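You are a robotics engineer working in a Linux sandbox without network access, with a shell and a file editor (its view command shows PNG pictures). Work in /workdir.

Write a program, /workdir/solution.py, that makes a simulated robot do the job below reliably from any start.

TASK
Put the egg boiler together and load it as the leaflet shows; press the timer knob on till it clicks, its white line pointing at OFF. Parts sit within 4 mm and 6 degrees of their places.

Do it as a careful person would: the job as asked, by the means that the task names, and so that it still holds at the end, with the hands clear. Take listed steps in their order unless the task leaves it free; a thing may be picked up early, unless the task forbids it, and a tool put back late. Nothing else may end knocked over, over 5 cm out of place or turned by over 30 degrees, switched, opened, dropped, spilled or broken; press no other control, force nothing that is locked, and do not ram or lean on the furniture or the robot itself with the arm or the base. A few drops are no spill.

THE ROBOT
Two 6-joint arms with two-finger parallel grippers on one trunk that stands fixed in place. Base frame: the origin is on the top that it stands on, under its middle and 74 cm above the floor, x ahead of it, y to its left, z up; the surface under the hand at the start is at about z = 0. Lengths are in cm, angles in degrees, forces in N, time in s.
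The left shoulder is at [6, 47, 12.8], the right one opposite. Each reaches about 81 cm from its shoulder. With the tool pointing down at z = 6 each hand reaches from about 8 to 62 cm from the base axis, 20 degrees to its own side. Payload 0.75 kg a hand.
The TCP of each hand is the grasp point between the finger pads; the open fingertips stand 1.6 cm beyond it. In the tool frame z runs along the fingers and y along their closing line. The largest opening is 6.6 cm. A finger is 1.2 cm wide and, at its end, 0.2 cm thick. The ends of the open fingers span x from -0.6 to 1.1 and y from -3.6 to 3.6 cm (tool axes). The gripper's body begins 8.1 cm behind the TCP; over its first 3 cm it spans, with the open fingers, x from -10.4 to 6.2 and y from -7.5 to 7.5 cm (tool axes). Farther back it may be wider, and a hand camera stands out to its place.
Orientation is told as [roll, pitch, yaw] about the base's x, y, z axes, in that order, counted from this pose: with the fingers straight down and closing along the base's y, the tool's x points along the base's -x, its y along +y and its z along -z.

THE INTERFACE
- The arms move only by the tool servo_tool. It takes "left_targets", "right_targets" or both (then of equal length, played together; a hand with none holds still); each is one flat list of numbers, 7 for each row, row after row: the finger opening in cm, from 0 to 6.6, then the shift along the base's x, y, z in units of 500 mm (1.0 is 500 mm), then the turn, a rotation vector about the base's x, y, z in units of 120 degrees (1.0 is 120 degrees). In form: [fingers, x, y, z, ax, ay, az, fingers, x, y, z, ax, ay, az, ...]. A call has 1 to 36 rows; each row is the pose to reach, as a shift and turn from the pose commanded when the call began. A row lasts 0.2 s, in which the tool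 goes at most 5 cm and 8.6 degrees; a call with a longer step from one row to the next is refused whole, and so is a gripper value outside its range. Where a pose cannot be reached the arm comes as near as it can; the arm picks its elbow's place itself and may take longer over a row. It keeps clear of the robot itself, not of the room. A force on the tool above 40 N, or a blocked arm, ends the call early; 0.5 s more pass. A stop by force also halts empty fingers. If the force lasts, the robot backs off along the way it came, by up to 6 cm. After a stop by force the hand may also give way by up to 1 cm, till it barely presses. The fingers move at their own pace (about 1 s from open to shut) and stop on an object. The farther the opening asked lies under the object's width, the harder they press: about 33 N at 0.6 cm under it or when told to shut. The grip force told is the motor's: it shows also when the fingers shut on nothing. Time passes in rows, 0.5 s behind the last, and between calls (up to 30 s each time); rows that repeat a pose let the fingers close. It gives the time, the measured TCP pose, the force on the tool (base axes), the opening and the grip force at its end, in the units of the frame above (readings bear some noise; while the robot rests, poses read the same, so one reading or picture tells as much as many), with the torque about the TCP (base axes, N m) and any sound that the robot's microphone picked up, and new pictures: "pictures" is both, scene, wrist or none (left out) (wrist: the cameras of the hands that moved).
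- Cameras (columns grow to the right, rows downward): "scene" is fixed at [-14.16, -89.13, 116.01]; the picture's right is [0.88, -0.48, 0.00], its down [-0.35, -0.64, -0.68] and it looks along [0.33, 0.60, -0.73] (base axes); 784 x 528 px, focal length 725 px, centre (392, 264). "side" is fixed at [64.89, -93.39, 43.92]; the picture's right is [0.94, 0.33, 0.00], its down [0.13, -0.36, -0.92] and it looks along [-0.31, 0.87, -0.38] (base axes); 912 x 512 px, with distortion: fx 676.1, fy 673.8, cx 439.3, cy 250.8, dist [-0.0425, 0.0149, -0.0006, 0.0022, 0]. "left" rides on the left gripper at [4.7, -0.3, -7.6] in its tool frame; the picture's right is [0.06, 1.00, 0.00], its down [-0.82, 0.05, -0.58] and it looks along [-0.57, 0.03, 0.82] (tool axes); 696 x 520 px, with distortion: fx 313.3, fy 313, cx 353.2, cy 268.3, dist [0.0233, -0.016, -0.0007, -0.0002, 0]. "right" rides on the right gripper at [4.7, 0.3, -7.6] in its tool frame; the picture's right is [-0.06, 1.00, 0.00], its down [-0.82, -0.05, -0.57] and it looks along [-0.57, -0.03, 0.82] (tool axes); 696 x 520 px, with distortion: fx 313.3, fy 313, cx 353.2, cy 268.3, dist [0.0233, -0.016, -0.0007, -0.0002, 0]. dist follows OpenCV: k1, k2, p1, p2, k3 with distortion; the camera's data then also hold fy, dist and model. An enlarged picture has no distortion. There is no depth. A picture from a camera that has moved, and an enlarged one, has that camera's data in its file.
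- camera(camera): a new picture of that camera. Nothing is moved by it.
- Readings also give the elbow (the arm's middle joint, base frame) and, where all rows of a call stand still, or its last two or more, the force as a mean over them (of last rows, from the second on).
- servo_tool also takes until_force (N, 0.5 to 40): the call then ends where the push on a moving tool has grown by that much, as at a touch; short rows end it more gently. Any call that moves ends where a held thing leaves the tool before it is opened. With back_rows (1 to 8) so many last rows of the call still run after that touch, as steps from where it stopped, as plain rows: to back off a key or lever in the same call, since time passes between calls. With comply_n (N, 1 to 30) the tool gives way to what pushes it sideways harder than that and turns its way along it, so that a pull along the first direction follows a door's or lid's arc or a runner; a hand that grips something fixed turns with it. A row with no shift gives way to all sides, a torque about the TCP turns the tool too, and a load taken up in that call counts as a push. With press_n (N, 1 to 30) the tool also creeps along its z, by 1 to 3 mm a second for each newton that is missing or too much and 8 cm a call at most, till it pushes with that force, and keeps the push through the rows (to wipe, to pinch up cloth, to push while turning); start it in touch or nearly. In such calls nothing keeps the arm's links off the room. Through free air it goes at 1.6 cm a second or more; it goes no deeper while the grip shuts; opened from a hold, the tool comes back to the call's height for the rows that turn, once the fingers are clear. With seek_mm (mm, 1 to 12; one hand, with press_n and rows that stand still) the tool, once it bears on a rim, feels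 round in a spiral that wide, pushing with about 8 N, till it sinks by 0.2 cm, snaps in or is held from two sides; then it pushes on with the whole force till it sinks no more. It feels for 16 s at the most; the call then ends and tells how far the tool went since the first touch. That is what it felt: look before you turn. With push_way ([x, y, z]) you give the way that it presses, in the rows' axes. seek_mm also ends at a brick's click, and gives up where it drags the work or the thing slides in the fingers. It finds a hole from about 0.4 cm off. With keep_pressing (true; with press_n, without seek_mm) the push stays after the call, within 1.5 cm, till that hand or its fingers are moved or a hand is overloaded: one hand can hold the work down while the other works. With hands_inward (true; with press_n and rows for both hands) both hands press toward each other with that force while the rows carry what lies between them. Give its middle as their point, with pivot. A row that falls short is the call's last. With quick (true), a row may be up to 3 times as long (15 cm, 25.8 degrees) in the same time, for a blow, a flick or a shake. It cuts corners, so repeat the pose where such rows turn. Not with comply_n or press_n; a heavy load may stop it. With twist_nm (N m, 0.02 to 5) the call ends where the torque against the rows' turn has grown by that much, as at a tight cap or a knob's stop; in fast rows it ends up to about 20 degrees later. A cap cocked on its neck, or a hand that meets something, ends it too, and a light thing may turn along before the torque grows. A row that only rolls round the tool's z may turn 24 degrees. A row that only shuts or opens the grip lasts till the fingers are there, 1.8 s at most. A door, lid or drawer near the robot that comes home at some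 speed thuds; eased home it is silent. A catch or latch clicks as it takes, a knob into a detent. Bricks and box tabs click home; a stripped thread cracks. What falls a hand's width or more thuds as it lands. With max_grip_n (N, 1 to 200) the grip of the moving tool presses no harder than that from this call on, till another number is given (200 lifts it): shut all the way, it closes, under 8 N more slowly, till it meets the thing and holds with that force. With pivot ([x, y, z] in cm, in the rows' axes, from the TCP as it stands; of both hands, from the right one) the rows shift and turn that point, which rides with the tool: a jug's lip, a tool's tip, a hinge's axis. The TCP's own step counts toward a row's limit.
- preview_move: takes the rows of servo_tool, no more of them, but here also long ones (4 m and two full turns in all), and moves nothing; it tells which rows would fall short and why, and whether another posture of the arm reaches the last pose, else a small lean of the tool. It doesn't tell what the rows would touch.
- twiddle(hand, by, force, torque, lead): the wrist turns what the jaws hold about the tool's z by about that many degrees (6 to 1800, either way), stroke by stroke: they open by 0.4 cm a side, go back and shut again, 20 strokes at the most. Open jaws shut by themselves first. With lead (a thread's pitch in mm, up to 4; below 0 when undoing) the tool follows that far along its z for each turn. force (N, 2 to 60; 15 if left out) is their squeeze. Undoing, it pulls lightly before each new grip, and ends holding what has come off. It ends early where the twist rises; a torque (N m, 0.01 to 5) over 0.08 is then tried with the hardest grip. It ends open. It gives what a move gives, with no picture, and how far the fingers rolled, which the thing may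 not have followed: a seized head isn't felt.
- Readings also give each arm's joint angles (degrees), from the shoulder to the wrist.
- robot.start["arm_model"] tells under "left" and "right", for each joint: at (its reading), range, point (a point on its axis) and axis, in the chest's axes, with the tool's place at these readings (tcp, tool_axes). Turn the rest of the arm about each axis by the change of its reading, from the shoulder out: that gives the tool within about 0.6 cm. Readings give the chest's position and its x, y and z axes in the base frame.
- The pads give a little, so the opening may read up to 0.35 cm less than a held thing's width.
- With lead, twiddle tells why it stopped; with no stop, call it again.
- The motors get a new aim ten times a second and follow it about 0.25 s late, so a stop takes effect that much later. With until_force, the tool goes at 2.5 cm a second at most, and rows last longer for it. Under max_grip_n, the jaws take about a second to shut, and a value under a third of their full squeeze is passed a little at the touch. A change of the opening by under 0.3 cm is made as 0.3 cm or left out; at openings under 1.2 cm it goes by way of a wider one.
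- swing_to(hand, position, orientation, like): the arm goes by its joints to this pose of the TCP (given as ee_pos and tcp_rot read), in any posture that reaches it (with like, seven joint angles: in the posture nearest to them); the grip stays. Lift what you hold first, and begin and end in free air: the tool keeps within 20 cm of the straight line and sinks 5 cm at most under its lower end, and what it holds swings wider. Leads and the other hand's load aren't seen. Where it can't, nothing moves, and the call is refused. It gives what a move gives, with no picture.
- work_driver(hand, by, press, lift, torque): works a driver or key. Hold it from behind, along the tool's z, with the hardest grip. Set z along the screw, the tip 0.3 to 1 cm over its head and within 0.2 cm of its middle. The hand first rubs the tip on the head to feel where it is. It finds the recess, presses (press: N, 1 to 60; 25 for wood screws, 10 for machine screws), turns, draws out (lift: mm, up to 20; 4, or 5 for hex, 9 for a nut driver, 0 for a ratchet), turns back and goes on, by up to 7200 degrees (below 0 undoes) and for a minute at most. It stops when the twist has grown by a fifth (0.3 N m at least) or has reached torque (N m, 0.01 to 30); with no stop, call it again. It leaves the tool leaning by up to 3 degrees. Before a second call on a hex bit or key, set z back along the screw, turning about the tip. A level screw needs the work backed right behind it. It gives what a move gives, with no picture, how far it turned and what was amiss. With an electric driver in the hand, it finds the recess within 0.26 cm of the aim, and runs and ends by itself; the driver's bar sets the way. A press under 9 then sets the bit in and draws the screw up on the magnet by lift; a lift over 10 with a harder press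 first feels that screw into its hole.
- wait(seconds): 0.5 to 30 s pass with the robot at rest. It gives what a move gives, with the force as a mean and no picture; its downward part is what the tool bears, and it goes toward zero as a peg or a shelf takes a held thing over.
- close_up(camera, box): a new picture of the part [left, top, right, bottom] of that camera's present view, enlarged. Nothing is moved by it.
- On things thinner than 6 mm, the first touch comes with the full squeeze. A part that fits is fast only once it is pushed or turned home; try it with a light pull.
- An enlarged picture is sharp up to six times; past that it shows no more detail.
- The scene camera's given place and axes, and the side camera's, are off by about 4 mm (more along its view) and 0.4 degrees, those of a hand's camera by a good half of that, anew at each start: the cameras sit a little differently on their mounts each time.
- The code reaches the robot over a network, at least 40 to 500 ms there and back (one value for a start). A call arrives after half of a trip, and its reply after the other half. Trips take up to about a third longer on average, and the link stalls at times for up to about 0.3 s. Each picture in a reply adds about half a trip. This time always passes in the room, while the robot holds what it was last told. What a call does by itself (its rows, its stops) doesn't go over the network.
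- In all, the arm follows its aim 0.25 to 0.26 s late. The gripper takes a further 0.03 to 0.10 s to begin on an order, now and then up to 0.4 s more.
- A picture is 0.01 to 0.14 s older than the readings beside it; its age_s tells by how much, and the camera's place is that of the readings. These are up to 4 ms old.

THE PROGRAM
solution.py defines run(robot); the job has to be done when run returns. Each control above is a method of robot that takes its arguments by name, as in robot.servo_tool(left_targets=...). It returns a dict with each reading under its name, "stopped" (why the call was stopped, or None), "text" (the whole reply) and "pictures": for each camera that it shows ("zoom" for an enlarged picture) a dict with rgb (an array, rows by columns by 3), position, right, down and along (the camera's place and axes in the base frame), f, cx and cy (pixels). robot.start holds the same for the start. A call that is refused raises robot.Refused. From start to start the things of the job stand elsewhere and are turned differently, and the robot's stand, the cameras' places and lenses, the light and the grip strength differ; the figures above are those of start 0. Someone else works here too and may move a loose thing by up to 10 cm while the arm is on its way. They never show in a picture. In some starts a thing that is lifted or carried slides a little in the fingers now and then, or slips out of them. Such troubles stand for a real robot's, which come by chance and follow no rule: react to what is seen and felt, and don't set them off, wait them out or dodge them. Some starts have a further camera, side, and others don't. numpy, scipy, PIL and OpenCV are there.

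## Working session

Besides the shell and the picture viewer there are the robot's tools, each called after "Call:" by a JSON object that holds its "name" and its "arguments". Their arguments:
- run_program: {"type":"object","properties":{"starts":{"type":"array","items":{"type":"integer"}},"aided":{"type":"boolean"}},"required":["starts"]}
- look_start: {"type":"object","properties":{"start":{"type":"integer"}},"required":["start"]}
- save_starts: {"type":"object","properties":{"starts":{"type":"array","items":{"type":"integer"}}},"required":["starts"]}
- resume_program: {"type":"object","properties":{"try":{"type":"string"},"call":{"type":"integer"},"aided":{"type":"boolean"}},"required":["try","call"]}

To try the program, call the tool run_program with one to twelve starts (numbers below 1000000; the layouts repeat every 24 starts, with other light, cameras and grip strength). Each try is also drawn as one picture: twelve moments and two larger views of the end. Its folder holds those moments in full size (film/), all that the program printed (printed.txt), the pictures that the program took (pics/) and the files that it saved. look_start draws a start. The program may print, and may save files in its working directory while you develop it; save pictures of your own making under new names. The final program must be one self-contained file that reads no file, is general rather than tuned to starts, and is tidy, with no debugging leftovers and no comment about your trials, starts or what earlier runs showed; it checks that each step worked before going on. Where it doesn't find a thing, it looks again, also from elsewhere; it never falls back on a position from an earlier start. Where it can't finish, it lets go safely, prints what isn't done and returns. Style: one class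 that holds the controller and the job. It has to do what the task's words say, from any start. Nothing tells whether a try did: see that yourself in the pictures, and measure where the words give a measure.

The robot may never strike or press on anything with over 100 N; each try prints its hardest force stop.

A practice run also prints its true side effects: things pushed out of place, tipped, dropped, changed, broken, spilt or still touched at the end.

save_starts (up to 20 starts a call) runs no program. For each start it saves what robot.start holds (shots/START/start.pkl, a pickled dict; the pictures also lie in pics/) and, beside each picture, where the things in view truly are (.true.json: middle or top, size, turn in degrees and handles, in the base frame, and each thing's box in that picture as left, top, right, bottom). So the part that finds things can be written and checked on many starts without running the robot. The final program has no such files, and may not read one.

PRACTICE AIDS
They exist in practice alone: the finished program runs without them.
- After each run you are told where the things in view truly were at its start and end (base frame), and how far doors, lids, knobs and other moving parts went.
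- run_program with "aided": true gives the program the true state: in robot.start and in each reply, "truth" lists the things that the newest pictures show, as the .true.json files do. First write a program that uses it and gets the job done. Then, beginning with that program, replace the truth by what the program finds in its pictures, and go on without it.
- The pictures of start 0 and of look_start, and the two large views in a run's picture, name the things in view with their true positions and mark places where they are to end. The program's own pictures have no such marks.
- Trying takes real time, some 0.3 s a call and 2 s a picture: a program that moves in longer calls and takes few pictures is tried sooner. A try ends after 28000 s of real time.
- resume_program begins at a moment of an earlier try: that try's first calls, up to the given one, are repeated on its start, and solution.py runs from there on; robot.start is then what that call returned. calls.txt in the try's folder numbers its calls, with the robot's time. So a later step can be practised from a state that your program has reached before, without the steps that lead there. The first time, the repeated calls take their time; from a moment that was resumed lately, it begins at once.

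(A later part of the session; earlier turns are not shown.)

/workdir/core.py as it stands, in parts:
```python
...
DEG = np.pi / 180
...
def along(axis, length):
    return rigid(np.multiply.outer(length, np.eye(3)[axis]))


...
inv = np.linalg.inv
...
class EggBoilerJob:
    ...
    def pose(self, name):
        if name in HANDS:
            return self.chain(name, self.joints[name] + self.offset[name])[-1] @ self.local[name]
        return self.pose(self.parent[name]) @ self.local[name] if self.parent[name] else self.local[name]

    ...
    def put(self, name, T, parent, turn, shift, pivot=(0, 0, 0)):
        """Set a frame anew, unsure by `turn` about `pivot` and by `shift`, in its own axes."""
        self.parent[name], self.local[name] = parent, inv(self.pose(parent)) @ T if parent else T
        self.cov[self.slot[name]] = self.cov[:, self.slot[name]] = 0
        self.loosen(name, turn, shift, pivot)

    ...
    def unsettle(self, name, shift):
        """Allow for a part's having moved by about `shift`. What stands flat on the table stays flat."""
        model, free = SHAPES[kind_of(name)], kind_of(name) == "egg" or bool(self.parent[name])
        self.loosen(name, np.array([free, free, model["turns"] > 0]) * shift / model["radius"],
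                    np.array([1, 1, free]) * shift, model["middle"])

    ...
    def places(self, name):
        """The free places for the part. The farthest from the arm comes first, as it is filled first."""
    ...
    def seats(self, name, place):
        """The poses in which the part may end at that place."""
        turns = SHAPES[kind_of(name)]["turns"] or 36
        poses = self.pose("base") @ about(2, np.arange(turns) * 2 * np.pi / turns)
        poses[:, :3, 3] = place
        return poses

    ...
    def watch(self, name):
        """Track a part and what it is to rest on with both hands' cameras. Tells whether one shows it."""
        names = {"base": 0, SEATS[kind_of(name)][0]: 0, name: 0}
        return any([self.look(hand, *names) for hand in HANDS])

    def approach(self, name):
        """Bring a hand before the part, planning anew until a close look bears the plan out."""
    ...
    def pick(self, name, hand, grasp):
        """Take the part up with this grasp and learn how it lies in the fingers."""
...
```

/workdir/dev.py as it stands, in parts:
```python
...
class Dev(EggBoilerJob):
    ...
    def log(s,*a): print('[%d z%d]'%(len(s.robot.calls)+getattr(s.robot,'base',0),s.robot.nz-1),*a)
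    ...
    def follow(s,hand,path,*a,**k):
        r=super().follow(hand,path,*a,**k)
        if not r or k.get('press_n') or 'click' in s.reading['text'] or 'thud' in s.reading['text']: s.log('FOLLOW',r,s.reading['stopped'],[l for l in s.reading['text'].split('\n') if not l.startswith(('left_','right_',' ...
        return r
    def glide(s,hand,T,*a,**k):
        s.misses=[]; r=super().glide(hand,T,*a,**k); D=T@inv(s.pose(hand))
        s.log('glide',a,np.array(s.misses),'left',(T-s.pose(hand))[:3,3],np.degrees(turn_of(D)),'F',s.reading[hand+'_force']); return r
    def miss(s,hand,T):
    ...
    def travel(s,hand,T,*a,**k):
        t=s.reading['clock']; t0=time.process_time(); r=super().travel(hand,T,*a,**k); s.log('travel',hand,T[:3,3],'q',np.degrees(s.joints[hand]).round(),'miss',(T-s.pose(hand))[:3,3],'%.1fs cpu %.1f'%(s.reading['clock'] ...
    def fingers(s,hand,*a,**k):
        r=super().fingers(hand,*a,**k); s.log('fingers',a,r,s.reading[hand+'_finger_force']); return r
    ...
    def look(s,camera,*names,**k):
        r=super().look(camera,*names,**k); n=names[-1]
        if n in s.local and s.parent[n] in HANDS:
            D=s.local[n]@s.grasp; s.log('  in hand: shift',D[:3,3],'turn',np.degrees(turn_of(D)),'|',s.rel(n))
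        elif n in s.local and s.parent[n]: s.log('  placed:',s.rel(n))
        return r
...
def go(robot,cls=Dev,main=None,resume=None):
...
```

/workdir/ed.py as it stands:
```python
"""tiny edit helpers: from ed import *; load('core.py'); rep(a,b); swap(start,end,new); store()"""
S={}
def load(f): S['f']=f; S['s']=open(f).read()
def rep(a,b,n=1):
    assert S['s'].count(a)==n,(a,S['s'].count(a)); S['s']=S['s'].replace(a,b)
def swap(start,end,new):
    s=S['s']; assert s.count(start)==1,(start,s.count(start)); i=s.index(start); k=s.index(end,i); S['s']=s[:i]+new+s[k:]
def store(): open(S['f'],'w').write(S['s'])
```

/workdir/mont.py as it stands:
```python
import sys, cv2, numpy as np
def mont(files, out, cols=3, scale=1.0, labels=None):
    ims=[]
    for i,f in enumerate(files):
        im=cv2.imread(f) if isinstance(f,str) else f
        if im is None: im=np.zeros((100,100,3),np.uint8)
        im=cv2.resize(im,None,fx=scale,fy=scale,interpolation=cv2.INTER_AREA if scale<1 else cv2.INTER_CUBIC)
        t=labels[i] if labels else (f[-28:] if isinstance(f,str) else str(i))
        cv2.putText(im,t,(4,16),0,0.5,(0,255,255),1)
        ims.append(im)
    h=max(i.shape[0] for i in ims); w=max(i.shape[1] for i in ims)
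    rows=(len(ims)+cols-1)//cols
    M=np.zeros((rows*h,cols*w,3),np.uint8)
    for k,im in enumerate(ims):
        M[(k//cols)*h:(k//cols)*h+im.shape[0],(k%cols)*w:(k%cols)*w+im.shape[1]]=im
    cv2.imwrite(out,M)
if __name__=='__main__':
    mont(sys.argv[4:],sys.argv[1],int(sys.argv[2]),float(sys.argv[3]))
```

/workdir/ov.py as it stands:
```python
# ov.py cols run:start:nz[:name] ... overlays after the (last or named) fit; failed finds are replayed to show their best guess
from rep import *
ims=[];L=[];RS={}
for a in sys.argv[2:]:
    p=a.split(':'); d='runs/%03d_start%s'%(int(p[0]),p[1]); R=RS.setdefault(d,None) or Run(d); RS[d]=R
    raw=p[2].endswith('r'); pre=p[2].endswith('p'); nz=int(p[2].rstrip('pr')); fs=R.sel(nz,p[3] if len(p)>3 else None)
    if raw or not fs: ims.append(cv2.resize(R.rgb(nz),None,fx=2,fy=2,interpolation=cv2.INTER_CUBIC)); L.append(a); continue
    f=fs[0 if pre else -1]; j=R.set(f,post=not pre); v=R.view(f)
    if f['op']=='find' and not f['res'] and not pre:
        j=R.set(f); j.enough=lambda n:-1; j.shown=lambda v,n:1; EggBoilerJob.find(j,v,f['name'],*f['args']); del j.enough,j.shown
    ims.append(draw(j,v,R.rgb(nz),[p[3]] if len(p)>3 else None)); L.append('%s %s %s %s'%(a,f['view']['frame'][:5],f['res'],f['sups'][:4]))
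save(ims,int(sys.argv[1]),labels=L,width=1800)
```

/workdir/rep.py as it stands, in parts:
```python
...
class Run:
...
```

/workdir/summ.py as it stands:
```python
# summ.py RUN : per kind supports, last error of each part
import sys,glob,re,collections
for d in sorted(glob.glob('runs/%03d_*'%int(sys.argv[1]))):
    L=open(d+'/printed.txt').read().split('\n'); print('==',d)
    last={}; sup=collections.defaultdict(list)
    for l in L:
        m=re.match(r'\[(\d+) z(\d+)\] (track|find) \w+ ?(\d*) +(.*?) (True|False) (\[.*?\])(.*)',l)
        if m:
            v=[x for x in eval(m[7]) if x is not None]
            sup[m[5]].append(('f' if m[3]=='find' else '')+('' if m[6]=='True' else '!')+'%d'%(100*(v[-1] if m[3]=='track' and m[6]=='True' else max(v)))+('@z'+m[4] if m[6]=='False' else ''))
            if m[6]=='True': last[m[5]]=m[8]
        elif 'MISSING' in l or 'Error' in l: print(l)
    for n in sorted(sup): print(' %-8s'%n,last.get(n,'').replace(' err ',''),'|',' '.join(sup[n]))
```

Call:
{"name": "run_program", "arguments": {"starts": [12], "aided": true}}

```text
start 12: the program ran to its end; ended at 135 s after 81 calls; force stops 0; side effects: none; picture: runs/012_start12/film.png
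truly, at the start (base frame, cm): egg boiler base middle [35.1, -0.1, 3.9], turned -86.0 degrees; water dish middle [27.3, -36.9, 1.6], turned 22.0 degrees; red egg rack middle [29.5, 19.2, 3.4], turned -90.0 degrees; white egg middle [19.5, 37.0, 2.9], turned 175.0 degrees; white egg middle [32.0, 40.1, 4.3], turned -90.0 degrees; white egg middle [21.5, 30.5, 3.7], turned -92.0 degrees; white egg middle [32.1, 33.3, 4.3], turned -90.0 degrees; steam ring middle [53.5, 38.8, 4.0], turned 51.0 degrees; white cup rack middle [28.3, -20.4, 3.1], turned -90.0 degrees; poaching cup middle [41.8, 16.7, 2.2], turned -119.0 degrees; poaching cup middle [50.2, 15.3, 2.2], turned -90.0 degrees; boiler lid middle [52.5, -40.8, 4.8], turned -129.0 degrees; timer knob middle [51.3, -17.3, 1.7], turned -57.0 degrees; green drying board middle [37.7, 27.7, 1.2], turned -90.0 degrees; green drying board middle [36.6, -28.5, 0.4], turned -90.0 degrees; egg boiler leaflet middle [65.7, 0.6, 13.3], turned -89.0 degrees
truly, at the end (base frame, cm): egg boiler base middle [35.1, -0.1, 3.9], turned -86.0 degrees; water dish middle [33.1, -33.6, 1.6], turned 29.0 degrees; red egg rack middle [29.5, 19.2, 3.4], turned -90.0 degrees; white egg middle [19.5, 37.0, 2.9], turned 175.0 degrees; white egg middle [32.0, 40.1, 4.3], turned -90.0 degrees; white egg middle [21.5, 30.5, 3.7], turned -92.0 degrees; white egg middle [32.1, 33.3, 4.3], turned -90.0 degrees; steam ring middle [53.5, 38.8, 4.0], turned 51.0 degrees; white cup rack middle [28.3, -20.4, 3.1], turned -90.0 degrees; poaching cup middle [41.8, 16.7, 2.2], turned -119.0 degrees; poaching cup middle [50.2, 15.3, 2.2], turned -90.0 degrees; boiler lid middle [52.5, -40.8, 4.8], turned -129.0 degrees; timer knob middle [26.9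, -0.8, 4.0], turned -109.0 degrees; green drying board middle [36.6, -28.5, 0.4], turned -90.0 degrees; red napkin middle [30.8, -57.1, 2.1], its own corners [[31.3, -55.2, 0.1], [40.4, -59.5, 0.2], [37.2, -49.0, 0.1], [20.7, -53.4, 0.1]], 33% lying open; green drying board middle [37.7, 27.7, 1.2], turned -90.0 degrees
                                              ~~~~~~~~~~~~~~~^^^^^^
  File "/workdir/core.py", line 1084, in install
    self.pick(name, hand, grasp)
    ~~~~~~~~~^^^^^^^^^^^^^^^^^^^
  File "/workdir/core.py", line 1025, in pick
    raise Setback(f"the {name} is not where it was")
RuntimeError: the dish is not where it was
offsets {'left': array([ 0.08,  0.17, -0.44, -0.16, -0.13, -2.73]), 'right': array([ 0.4 ,  0.27, -0.76, -1.8 , -0.09, -1.01])}
real 156 s {'servo_tool': 89, 'close_up': 37}
```

```bash
cd /workdir; python3 summ.py 12; sed -n '/INSTALL knob/,$p' runs/012_start12/printed.txt | cut -c1-400 | grep -v "track.*base True" | head -70
```

```text
== runs/012_start12
[45 z30] INSTALL knob call 45 clock 70.3
[45 z30] ROUTE knob right z [ 0.  0. -1.] y [-0.6  0.8  0. ]  [ 51.62 -17.55   1.92]
[46 z30] travel left [18.93 18.61 22.91] q [-65. -23. 119.  -1.  44.   5.] miss [ 0.1  -0.28  0.07] 3.7s cpu 0.0
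[47 z30] travel right [ 51.89 -17.35   9.14] q [32. 53. 42.  2. 85. -3.] miss [0.14 0.2  0.74] 3.6s cpu 0.0
[48 z31] track right31 knob True [0.9] err [ 0.35 -0.26  0.01] tilt 0.1/0 yaw 0.1
[49 z31] glide (0.25,) [1.51 0.15 0.15 0.15 0.15] left [-0.08  0.11 -0.05] [-0.13  0.72 -0.24] F [2.6, 1.0, 2.5]
[50 z32] track right32 knob True [0.91] err [ 0.39 -0.23  0.01] tilt 0.2/0 yaw 0.2
[55 z32] glide () [1.3  0.44 0.43 0.22 0.22] left [0.14 0.06 0.39] [ 0.32 -0.19 -0.11] F [4.9, 4.4, -1.3]
[56 z32] fingers (0, 200) 2.7 25.7
[57 z32] glide (1,) [1.5  0.51 0.51 0.51 0.51] left [0.16 0.14 0.88] [ 0.72 -1.09  0.05] F [0.0, 0.1, -5.5]
[58 z33] track right33 knob True [0.89] err [ 0.43 -0.16 -0.07] tilt 1.2/2 yaw 0.1
[58 z33]   in hand: shift [-0.31 -0.02 -0.37] turn [-0.21 -1.01  0.21] | knob in base [-12.35  18.54   2.94] turn [ 0.1  -1.22 29.29]
[59 z33] travel right [27.06 -0.69  7.12] q [65. 46. 57.  1. 79. 62.] miss [-0.06  0.02 -0.79] 4.9s cpu 0.3
[60 z34]   in hand: shift [-0.31 -0.02 -0.37] turn [-0.21 -1.    0.21] | knob in base [10.83  0.04  6.  ] turn [1.06 1.41 0.59]
[61 z35] track right35 knob True [0.89] err [ 0.53 -0.04 -0.19] tilt 1.5/2 yaw -0.5
[61 z35]   in hand: shift [-0.32 -0.02 -0.35] turn [-0.18 -0.89  0.17] | knob in base [10.82 -0.05  5.83] turn [1.   1.12 0.67]
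[63 z35] glide (0.2, 2, 0.6) [0.78 0.3 ] left [-0.07 -0.05 -0.13] [-0.22  0.04  0.27] F [-6.4, -11.8, -0.8]
[64 z36]   in hand: shift [-0.32 -0.02 -0.35] turn [-0.18 -0.89  0.17] | knob in base [10.87 -0.06  4.43] turn [-0.22  0.06 -0.27]
[65 z37] track right37 knob True [0.89] err [ 0.61 -0.05 -0.24] tilt 0.5/0 yaw -0.4
[65 z37]   in hand: shift [-0.32 -0.02 -0.36] turn [ 0.02 -1.33  0.12] | knob in base [10.87 -0.06  4.37] turn [-0.04  0.45 -0.21]
[67 z37] glide (0.1, 5, 0.6) [0.11 0.11 0.1  0.1  0.1 ] left [0.04 0.08 0.03] [ 0.17 -0.11  0.01] F [1.1, 5.2, -0.3]
[68 z37] FOLLOW False stopped in row 16 (right hand): it sank and bears again, or is held from two sides; the commanded pose is now the measured one ["right joints allow a turn about the tool's z of: [110.0, -230.0]", 'the right tool went since the first touch: [0.04, -0.09, -0.88]', 'stopped in row 16 (right hand): it sank and bears again, or is held from two sides; the commanded pose is now the 
[69 z38]   in hand: shift [-0.32 -0.02 -0.36] turn [ 0.03 -1.33  0.12] | knob in base [10.83 -0.01  2.83] turn [-1.33  0.91 -0.64]
[70 z39] track right39 knob True [0.4, 0.75] err [ 0.53 -0.01 -0.3 ] tilt 31.0/33 yaw -5.4
[70 z39]   in hand: shift [ 0.79 -0.13 -0.93] turn [ -5.39 -30.62  12.28] | knob in base [10.81 -0.06  3.44] turn [ -6.44  30.39 -13.15]
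[71 z39] fingers (4,) 4.03 0.0
[72 z39] glide (1,) [2.   0.28 0.28 0.28 0.28] left [ 0.   -0.02  0.56] [ 0.73 -0.26  0.06] F [-0.8, 0.6, -5.2]
[73 z39] fingers (6.6,) 6.6 0.0
[74 z40] track left 40 knob True [0.48, 0.88] err [ 0.59 -0.86 -0.59] tilt 1.9/0 yaw -0.7
[74 z40]   placed: knob in base [10.58  0.95  2.52] turn [ -1.69  -0.88 -23.55]
[75 z41] track right41 knob True [0.86] err [ 0.21 -0.    0.03] tilt 1.9/0 yaw -0.1
[75 z41]   placed: knob in base [10.91  0.07  3.14] turn [ -1.38  -1.42 -22.99]
[75 z41] INSTALL dish call 75 clock 120.7
[75 z41] ROUTE dish right z [-0.    0.01 -1.  ] y [-0.64  0.77  0.01]  [ 27.47 -37.15   1.84]
[76 z41] travel left [26.52 17.56 23.7 ] q [-55. -13. 110.  -1.  43.   5.] miss [-0.02 -0.05  0.3 ] 6.9s cpu 0.0
[77 z41] travel right [ 24.83 -33.48   9.67] q [ 34.  -8. 123.   4.  66.  -6.] miss [ 0.03 -0.04 -1.25] 3.6s cpu 0.0
[78 z42] track right42 dish True [0.82] err [ 0.24 -0.19  0.21] tilt 0.2/0
[80 z42] glide (0.25,) [2.39 0.25 0.03 0.03 0.03] left [0.03 0.01 0.01] [ 0.07  0.23 -0.34] F [7.2, 3.0, -0.2]
[81 z43] track right43 dish False [np.float64(0.0), 0.0] err [-5.56 -3.49  0.21] tilt 0.2/0
Traceback (most recent call last):
  File "/workdir/dev.py", line 107, in go
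    try: (main or cls.run)(job)
         ~~~~~~~~~~~~~~~~~^^^^^
  File "/workdir/core.py", line 1105, in run
    self.assemble()
    ~~~~~~~~~~~~~^^
  File "/workdir/core.py", line 1099, in assemble
    self.install(self.next_part())
    ~~~~~~~~~~~~^^^^^^^^^^^^^^^^^^
  File "/workdir/dev.py", line 97, in install
    s.log('INSTALL',name,'call',n,'clock',s.reading['clock']); return super().install(name)
                                                                      ~~~~~~~~~~~~~~~^^^^^^
  File "/workdir/core.py", line 1084, in install
    self.pick(name, hand, grasp)
    ~~~~~~~~~^^^^^^^^^^^^^^^^^^^
  File "/workdir/core.py", line 1025, in pick
    raise Setback(f"the {name} is not where it was")
RuntimeError: the dish is not where it was
offsets {'left': array([ 0.08,  0.17, -0.44, -0.16, -0.13, -2.73]), 'right': array([ 0.4 ,  0.27, -0.76, -1.8 , -0.09, -1.01])}
real 156 s {'servo_tool': 89, 'close_up': 37}
                                                                                                                                                                                                                                                                                                                                                                                                                Traceback (most recent call last):
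  File "/workdir/summ.py", line 9, in <module>
    v=[x for x in eval(m[7]) if x is not None]
                  ~~~~^^^^^^
  File "<string>", line 1, in <module>
NameError: name 'np' is not defined
```

```bash
cd /workdir; sed -i 's/s.sups=getattr(s,.sups.,\[\])+\[r and round(float(r),2)\]/s.sups=getattr(s,"sups",[])+[None if r is None else round(float(r),2)]/' dev.py; sed -i 's/^import sys,glob/import numpy as np,sys,glob/' summ.py; cat > a.py <<'E'
from rep import *
R=Run(12)
for k,kw,d in R.calls[66:72]:
    if k=='servo_tool': print({a:b for a,b in kw.items() if 'targets' not in a},[l for l in d['text'].split('\n') if not l.startswith(('left_','chest','truth','right_elbow','right_joint'))],[t for t in d.get('truth',[]) if 'knob' in t['name']])
for f in R.fits[-8:]: print(f['view']['nz'],[t for t in f['truth'] if 'knob' in t['name']])
E
python3 a.py | cut -c1-900; python3 ov.py 3 12:12:36r 12:12:37r 12:12:38r 12:12:39r 12:12:40r 12:12:41r
```

```text
{} ['clock: 100.0', 'right_ee_pos: [26.63, -1.06, 6.15]', 'right_tcp_rot: [0.0, 3.1, 2.1]', 'right_force: [1.1, 5.2, -0.3]', 'right_moment: [-0.12, -0.01, -0.09]', 'right_gripper_width: 2.7', 'right_finger_force: 25.8', "right joints allow a turn about the tool's z of: [110.0, -230.0]"] [{'name': 'timer knob', 'centre': [26.4, -0.8, 5.4], 'size': [2.8, 2.8, 1.8], 'yaw': -86.0, 'tilt': 1, 'foot_top_z': [4.5, 6.3]}]
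{'press_n': 25, 'seek_mm': 4, 'push_way': [0, 0, -1]} ['clock: 115.1', 'right_ee_pos: [26.77, -1.02, 4.68]', 'right_tcp_rot: [1.5, 2.1, 1.4]', 'right_force: [1.0, 2.8, 1.1]', 'right_mean force: [-0.24, -0.58, 11.04]', 'right_moment: [-0.12, -0.02, 0.01]', 'right_gripper_width: 2.63', 'right_finger_force: 25.8', "right joints allow a turn about the tool's z of: [110.0, -230.0]", 'the right tool went since the first touch: [0.04, -0.09, -0.88]', 'stopped in row 16 (right hand): it sank and bears again, or is held from two sides; the commanded pose is now the measured one'] [{'name': 'timer knob', 'centre': [26.2, -0.7, 4.5], 'size': [2.8, 2.8, 1.8], 'yaw': -97.0, 'tilt': 33, 'foot_top_z': [2.8, 6.2]}]
{'max_grip_n': 200} ['clock: 117.1', 'right_ee_pos: [26.75, -0.9, 4.72]', 'right_tcp_rot: [1.8, 2.2, 1.3]', 'right_force: [0.6, 1.3, 0.6]', 'right_mean force: [0.66, 2.02, 0.6]', 'right_moment: [0.09, -0.03, -0.06]', 'right_gripper_width: 4.03', 'right_finger_force: 0.0', "right joints allow a turn about the tool's z of: [110.0, -230.0]"] [{'name': 'timer knob', 'centre': [26.9, -0.8, 4.0], 'size': [2.8, 2.8, 1.8], 'yaw': -109.0, 'tilt': 0, 'foot_top_z': [3.1, 4.9]}]
{} ['clock: 119.1', 'right_ee_pos: [26.75, -0.95, 8.11]', 'right_tcp_rot: [1.1, 2.5, 1.4]', 'right_force: [-0.8, 0.6, -5.2]', 'right_moment: [0.14, 0.03, 0.05]', 'right_gripper_width: 4.03', 'right_finger_force: 0.1', "right joints allow a turn about the tool's z of: [110.0, -230.0]"] [{'name': 'timer knob', 'centre': [26.9, -0.8, 4.0], 'size': [2.8, 2.8, 1.8], 'yaw': -109.0, 'tilt': 0, 'foot_top_z': [3.1, 4.9]}]
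39 [{'name': 'timer knob', 'centre': [26.2, -0.7, 4.5], 'size': [2.8, 2.8, 1.8], 'yaw': -97.0, 'tilt': 33, 'foot_top_z': [2.8, 6.2]}]
39 [{'name': 'timer knob', 'centre': [26.2, -0.7, 4.5], 'size': [2.8, 2.8, 1.8], 'yaw': -97.0, 'tilt': 33, 'foot_top_z': [2.8, 6.2]}]
40 [{'name': 'timer knob', 'centre': [26.9, -0.8, 4.0], 'size': [2.8, 2.8, 1.8], 'yaw': -109.0, 'tilt': 0, 'foot_top_z': [3.1, 4.9]}]
40 [{'name': 'timer knob', 'centre': [26.9, -0.8, 4.0], 'size': [2.8, 2.8, 1.8], 'yaw': -109.0, 'tilt': 0, 'foot_top_z': [3.1, 4.9]}]
41 [{'name': 'timer knob', 'centre': [26.9, -0.8, 4.0], 'size': [2.8, 2.8, 1.8], 'yaw': -109.0, 'tilt': 0, 'foot_top_z': [3.1, 4.9]}]
41 [{'name': 'timer knob', 'centre': [26.9, -0.8, 4.0], 'size': [2.8, 2.8, 1.8], 'yaw': -109.0, 'tilt': 0, 'foot_top_z': [3.1, 4.9]}]
42 [{'name': 'timer knob', 'centre': [26.9, -0.8, 4.0], 'size': [2.8, 2.8, 1.8], 'yaw': -109.0, 'tilt': 0, 'foot_top_z': [3.1, 4.9]}]
43 [{'name': 'timer knob', 'centre': [26.9, -0.8, 4.0], 'size': [2.8, 2.8, 1.8], 'yaw': -109.0, 'tilt': 0, 'foot_top_z': [3.1, 4.9]}]
```

View /workdir/view/a.png

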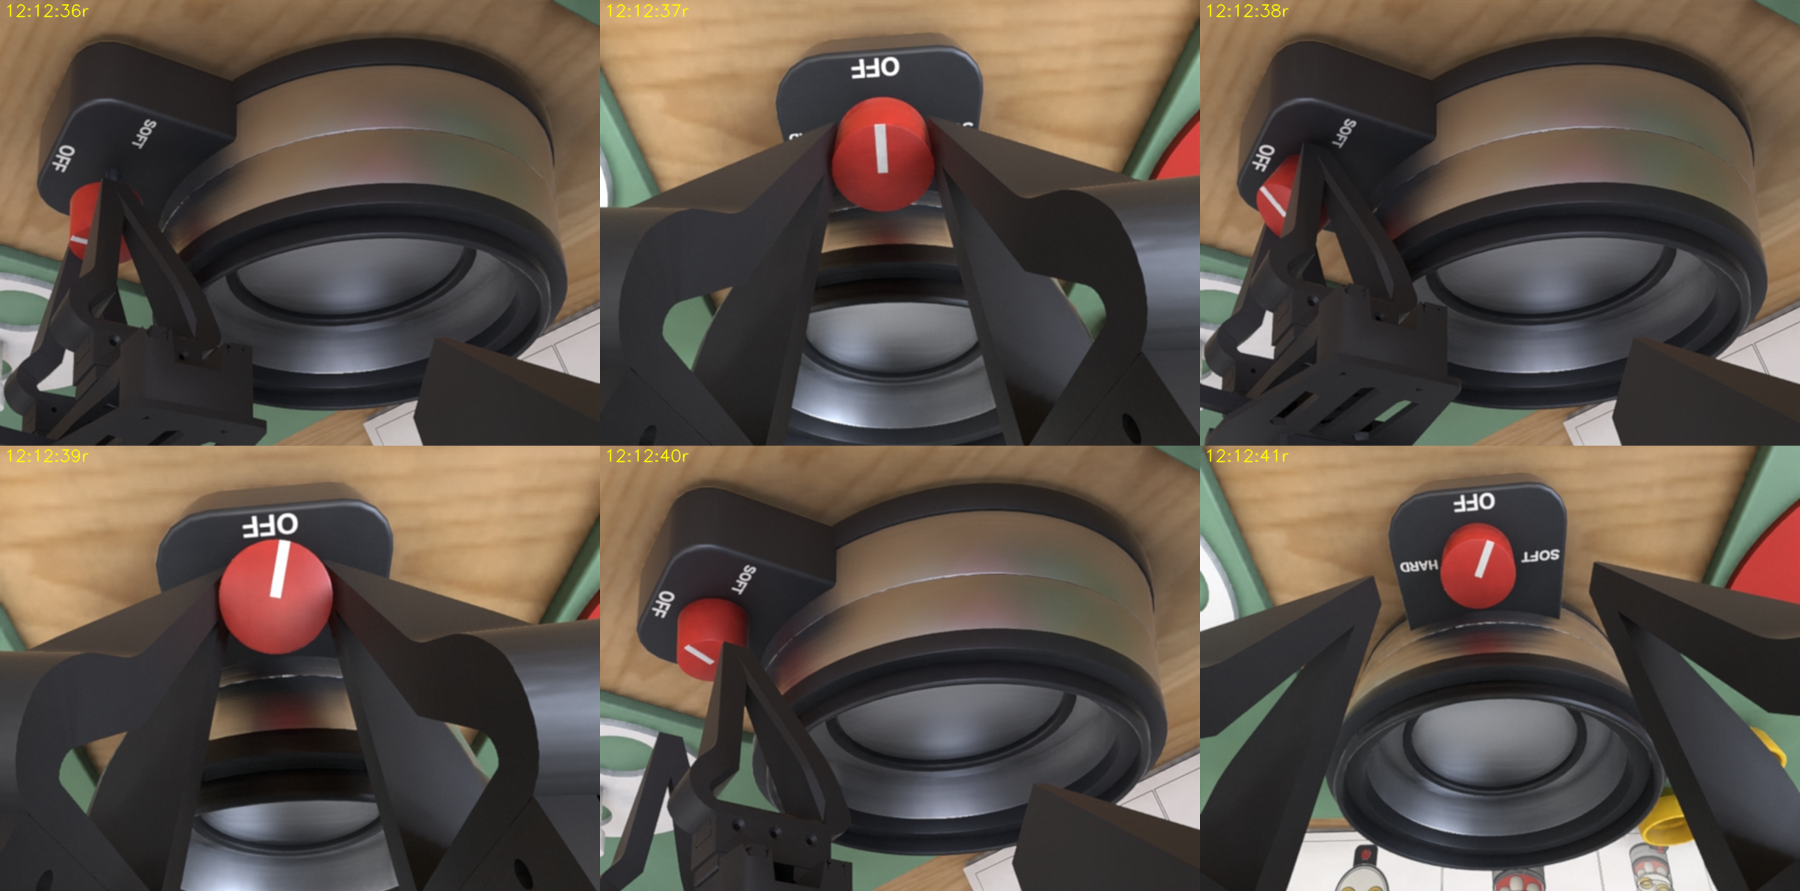

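```bash
cd /workdir; cat > e3.py <<'E'
from dev import *
def tr(j,lab):
    t=[t for t in j.robot.truth if 'knob' in t['name']]; r=j.reading
    print(lab,t and (t[0]['centre'],t[0]['yaw'],t[0]['tilt'],t[0]['foot_top_z']),'F',r.get('right_mean force') or r['right_force'],'tcp',r['right_ee_pos'],[l for l in r['text'].split('\n') if not l.startswith(('left','right_','right j','chest','clock','truth'))])
def main(j):
    name='knob'; hand,grasp,stop=j.approach(name); j.pick(name,hand,grasp)
    seat=inv(j.pose('base'))@j.seats(name,j.places(name)[0])[0]
    aim=lambda h:along(2,h)@j.pose('base')@seat@inv(j.local[name])
    def check(): j.unsettle(name,.05); j.watch(name)
    j.travel(hand,aim(2),3); check(); j.glide(hand,aim(1.1),.2,2,.6); check(); j.glide(hand,aim(1.1),.08,6,.6); check(); tr(j,'hover')
    for h in (.7,.5,.3,.1,-.1):
        j.glide(hand,aim(h),.05,1,.3); check(); tr(j,'h%.1f'%h)
    j.fingers(hand,4); tr(j,'open'); j.put(name,j.pose(name),'base',2*DEG,.2)
    j.glide(hand,along(2,3)@j.pose(hand),.5); j.fingers(hand,1.2); j.watch(name); tr(j,'free')
    top=j.pose(name)@along(2,1.8)@inv(along(2,0))
    T=j.pose(hand).copy(); T[:3,3]=top[:3,3]-T[:3,:3]@(.4,0,1.6)
    j.glide(hand,along(2,.4)@T,.1)
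    for f in (6,12,18,24,30):
        j.follow(hand,[j.joints[hand]]*12,press_n=f,push_way=[0,0,-1]); j.look('left','base',name); tr(j,'press %d'%f)
    j.glide(hand,along(2,3)@j.pose(hand),.5); j.fingers(hand,6.6); j.watch(name); tr(j,'end')
E
cat > solution.py <<'E'
import sys; sys.path.insert(0,'/workdir')
import dev, e3
def run(robot): dev.go(robot,main=e3.main,resume=(12,45))
E
python3 - <<'E'
from ed import *
load('dev.py')
rep("or k.get('press_n') or 'click' in s.reading['text'] or 'thud' in s.reading['text']: s.log('FOLLOW',r,s.reading['stopped'],[l for l in s.reading['text'].split('\\n') if not l.startswith(('left_','right_','chest','clock','truth'))])",
"or extra: s.log('FOLLOW',r,extra)")
rep("        r=super().follow(hand,path,*a,**k)\n","        r=super().follow(hand,path,*a,**k); extra=[l for l in s.reading['text'].split('\\n') if l and not l.startswith(('left_','right_','chest','clock','truth','left j','right j'))]\n")
rep("s.log('glide',a,np.array(s.misses)","s.log('glide',a,np.array([m for m,p in zip(s.misses,[None]+s.misses) if m!=p])")
store()
E
head -50 runs/012_start12/calls.txt | tail -8
```

```text
43 67.3 s servo_tool
44 67.4 s close_up
45 70.3 s servo_tool
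46 74.0 s servo_tool
47 77.6 s servo_tool
48 77.7 s close_up
49 79.6 s servo_tool
50 79.8 s close_up
```

Call:
{"name": "resume_program", "arguments": {"try": "012_start12", "call": 45, "aided": true}}

```text
start 12: the program ran to its end; ended at 142 s after 61 calls; force stops 0; side effects: none; picture: runs/013_start12/film.png
truly, at the start (base frame, cm): egg boiler base middle [35.1, -0.1, 3.9], turned -86.0 degrees; water dish middle [27.3, -36.9, 1.6], turned 22.0 degrees; red egg rack middle [29.5, 19.2, 3.4], turned -90.0 degrees; white egg middle [19.5, 37.0, 2.9], turned 175.0 degrees; white egg middle [32.0, 40.1, 4.3], turned -90.0 degrees; white egg middle [21.5, 30.5, 3.7], turned -92.0 degrees; white egg middle [32.1, 33.3, 4.3], turned -90.0 degrees; steam ring middle [53.5, 38.8, 4.0], turned 51.0 degrees; white cup rack middle [28.3, -20.4, 3.1], turned -90.0 degrees; poaching cup middle [41.8, 16.7, 2.2], turned -119.0 degrees; poaching cup middle [50.2, 15.3, 2.2], turned -90.0 degrees; boiler lid middle [52.5, -40.8, 4.8], turned -129.0 degrees; timer knob middle [51.3, -17.3, 1.7], turned -57.0 degrees; green drying board middle [37.7, 27.7, 1.2], turned -90.0 degrees; green drying board middle [36.6, -28.5, 0.4], turned -90.0 degrees; egg boiler leaflet middle [65.7, 0.6, 13.3], turned -89.0 degrees
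truly, at the end (base frame, cm): egg boiler base middle [35.1, -0.1, 3.9], turned -86.0 degrees; water dish middle [27.3, -36.9, 1.6], turned 22.0 degrees; red egg rack middle [29.5, 19.2, 3.4], turned -90.0 degrees; white egg middle [19.5, 37.0, 2.9], turned 175.0 degrees; white egg middle [32.0, 40.1, 4.3], turned -90.0 degrees; white egg middle [21.5, 30.5, 3.7], turned -92.0 degrees; white egg middle [32.1, 33.3, 4.3], turned -90.0 degrees; steam ring middle [53.5, 38.8, 4.0], turned 51.0 degrees; white cup rack middle [28.3, -20.4, 3.1], turned -90.0 degrees; poaching cup middle [41.8, 16.7, 2.2], turned -119.0 degrees; poaching cup middle [50.2, 15.3, 2.2], turned -90.0 degrees; boiler lid middle [52.5, -40.8, 4.8], turned -129.0 degrees; timer knob middle [26.8, -0.7, 3.9], turned -86.0 degrees; green drying board middle [37.7, 27.7, 1.2], turned -90.0 degrees; green drying board middle [36.6, -28.5, 0.4], turned -90.0 degrees; egg boiler leaflet middle [65.7, 0.6, 13.3], turned -89.0 degrees
ck right27 base True [0.57] err [ 0.42 -0.03 -0.02] tilt 0.0/0 yaw 0.2
[106 z27] track right27 knob True [0.75] err [0.32 0.03 0.02] tilt 2.8/0 yaw 1.9
[106 z27]   placed: knob in base [10.91 -0.13  3.04] turn [-2.85 -0.15  1.71]
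end ([26.8, -0.7, 3.9], -86.0, 0, [3.0, 4.8]) F [3.02, 6.43, -3.09] tcp [27.22, -0.86, 9.43] []
offsets {'left': array([ 0.13,  0.08, -0.3 , -0.16, -0.27, -2.7 ]), 'right': array([ 0.48,  0.4 , -0.98, -1.84, -0.03, -0.88])}
real 89 s {'servo_tool': 64, 'close_up': 21}
```

```bash
cd /workdir; ls; grep -nE 'hover|^h|open|free|press|FOLLOW|end' runs/013_start12/printed.txt | cut -c1-260 | head -60
```

```text
__pycache__
a.py
core.py
core_v1.py
core_v2.py
dev.py
e2.py
e3.py
ed.py
eggfit.py
eggs.pkl
err.pkl
exp1.py
m1.py
m2.py
m3.py
m4.py
m5.py
m6.py
m7.py
mont.py
ov.py
pics
rep.py
resid.py
runs
shots
solution.py
start0
summ.py
t1.py
t2.py
t3.py
t4.py
t5.py
truth.py
v0.py
v1.py
view
31:hover ([26.7, -0.8, 5.2], -86.0, 2, [4.2, 6.2]) F [-1.5, -2.7, -4.2] tcp [27.18, -1.08, 6.14] []
38:h0.7 ([26.7, -0.6, 5.0], -86.0, 2, [4.0, 5.9]) F [4.4, 12.3, 0.3] tcp [27.2, -0.95, 5.91] []
46:h0.5 ([26.7, -0.8, 4.6], -86.0, 1, [3.7, 5.6]) F [6.3, 15.2, -1.0] tcp [27.17, -1.05, 5.58] []
54:h0.3 ([26.7, -0.8, 4.7], -85.0, 1, [3.7, 5.6]) F [-0.4, 0.3, -0.4] tcp [27.18, -1.06, 5.59] []
62:h0.1 ([26.7, -0.8, 4.7], -86.0, 1, [3.8, 5.6]) F [-1.1, -2.6, 0.6] tcp [27.21, -1.09, 5.63] []
69:h-0.1 ([26.8, -0.7, 4.0], -86.0, 3, [3.0, 5.0]) F [3.8, 7.9, 6.5] tcp [27.26, -1.07, 4.95] []
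71:open ([26.9, -0.7, 4.0], -86.0, 0, [3.1, 4.9]) F [0.76, 2.39, 0.78] tcp [27.24, -1.0, 4.97] []
80:free ([26.9, -0.7, 4.0], -86.0, 0, [3.1, 4.9]) F [1.81, 3.31, -3.97] tcp [27.2, -1.01, 7.55] []
85:press 6 ([26.9, -0.7, 4.0], -86.0, 1, [3.1, 4.9]) F [1.57, 3.79, 7.79] tcp [27.17, -1.02, 6.56] []
89:press 12 ([26.8, -0.7, 4.0], -86.0, 1, [3.1, 4.9]) F [0.44, 1.38, 14.0] tcp [27.16, -1.01, 6.54] []
90:[95 z22] FOLLOW True ['heard: snap']
94:press 18 ([26.8, -0.7, 3.9], -86.0, 0, [3.0, 4.8]) F [-1.74, -3.47, 19.69] tcp [27.15, -0.99, 6.48] ['heard: snap']
98:press 24 ([26.8, -0.7, 3.9], -86.0, 0, [3.0, 4.8]) F [-2.12, -4.53, 26.25] tcp [27.15, -0.97, 6.48] []
102:press 30 ([26.8, -0.7, 3.9], -86.0, 0, [3.0, 4.8]) F [-2.87, -5.79, 32.82] tcp [27.15, -0.93, 6.49] []
111:end ([26.8, -0.7, 3.9], -86.0, 0, [3.0, 4.8]) F [3.02, 6.43, -3.09] tcp [27.22, -0.86, 9.43] []
```

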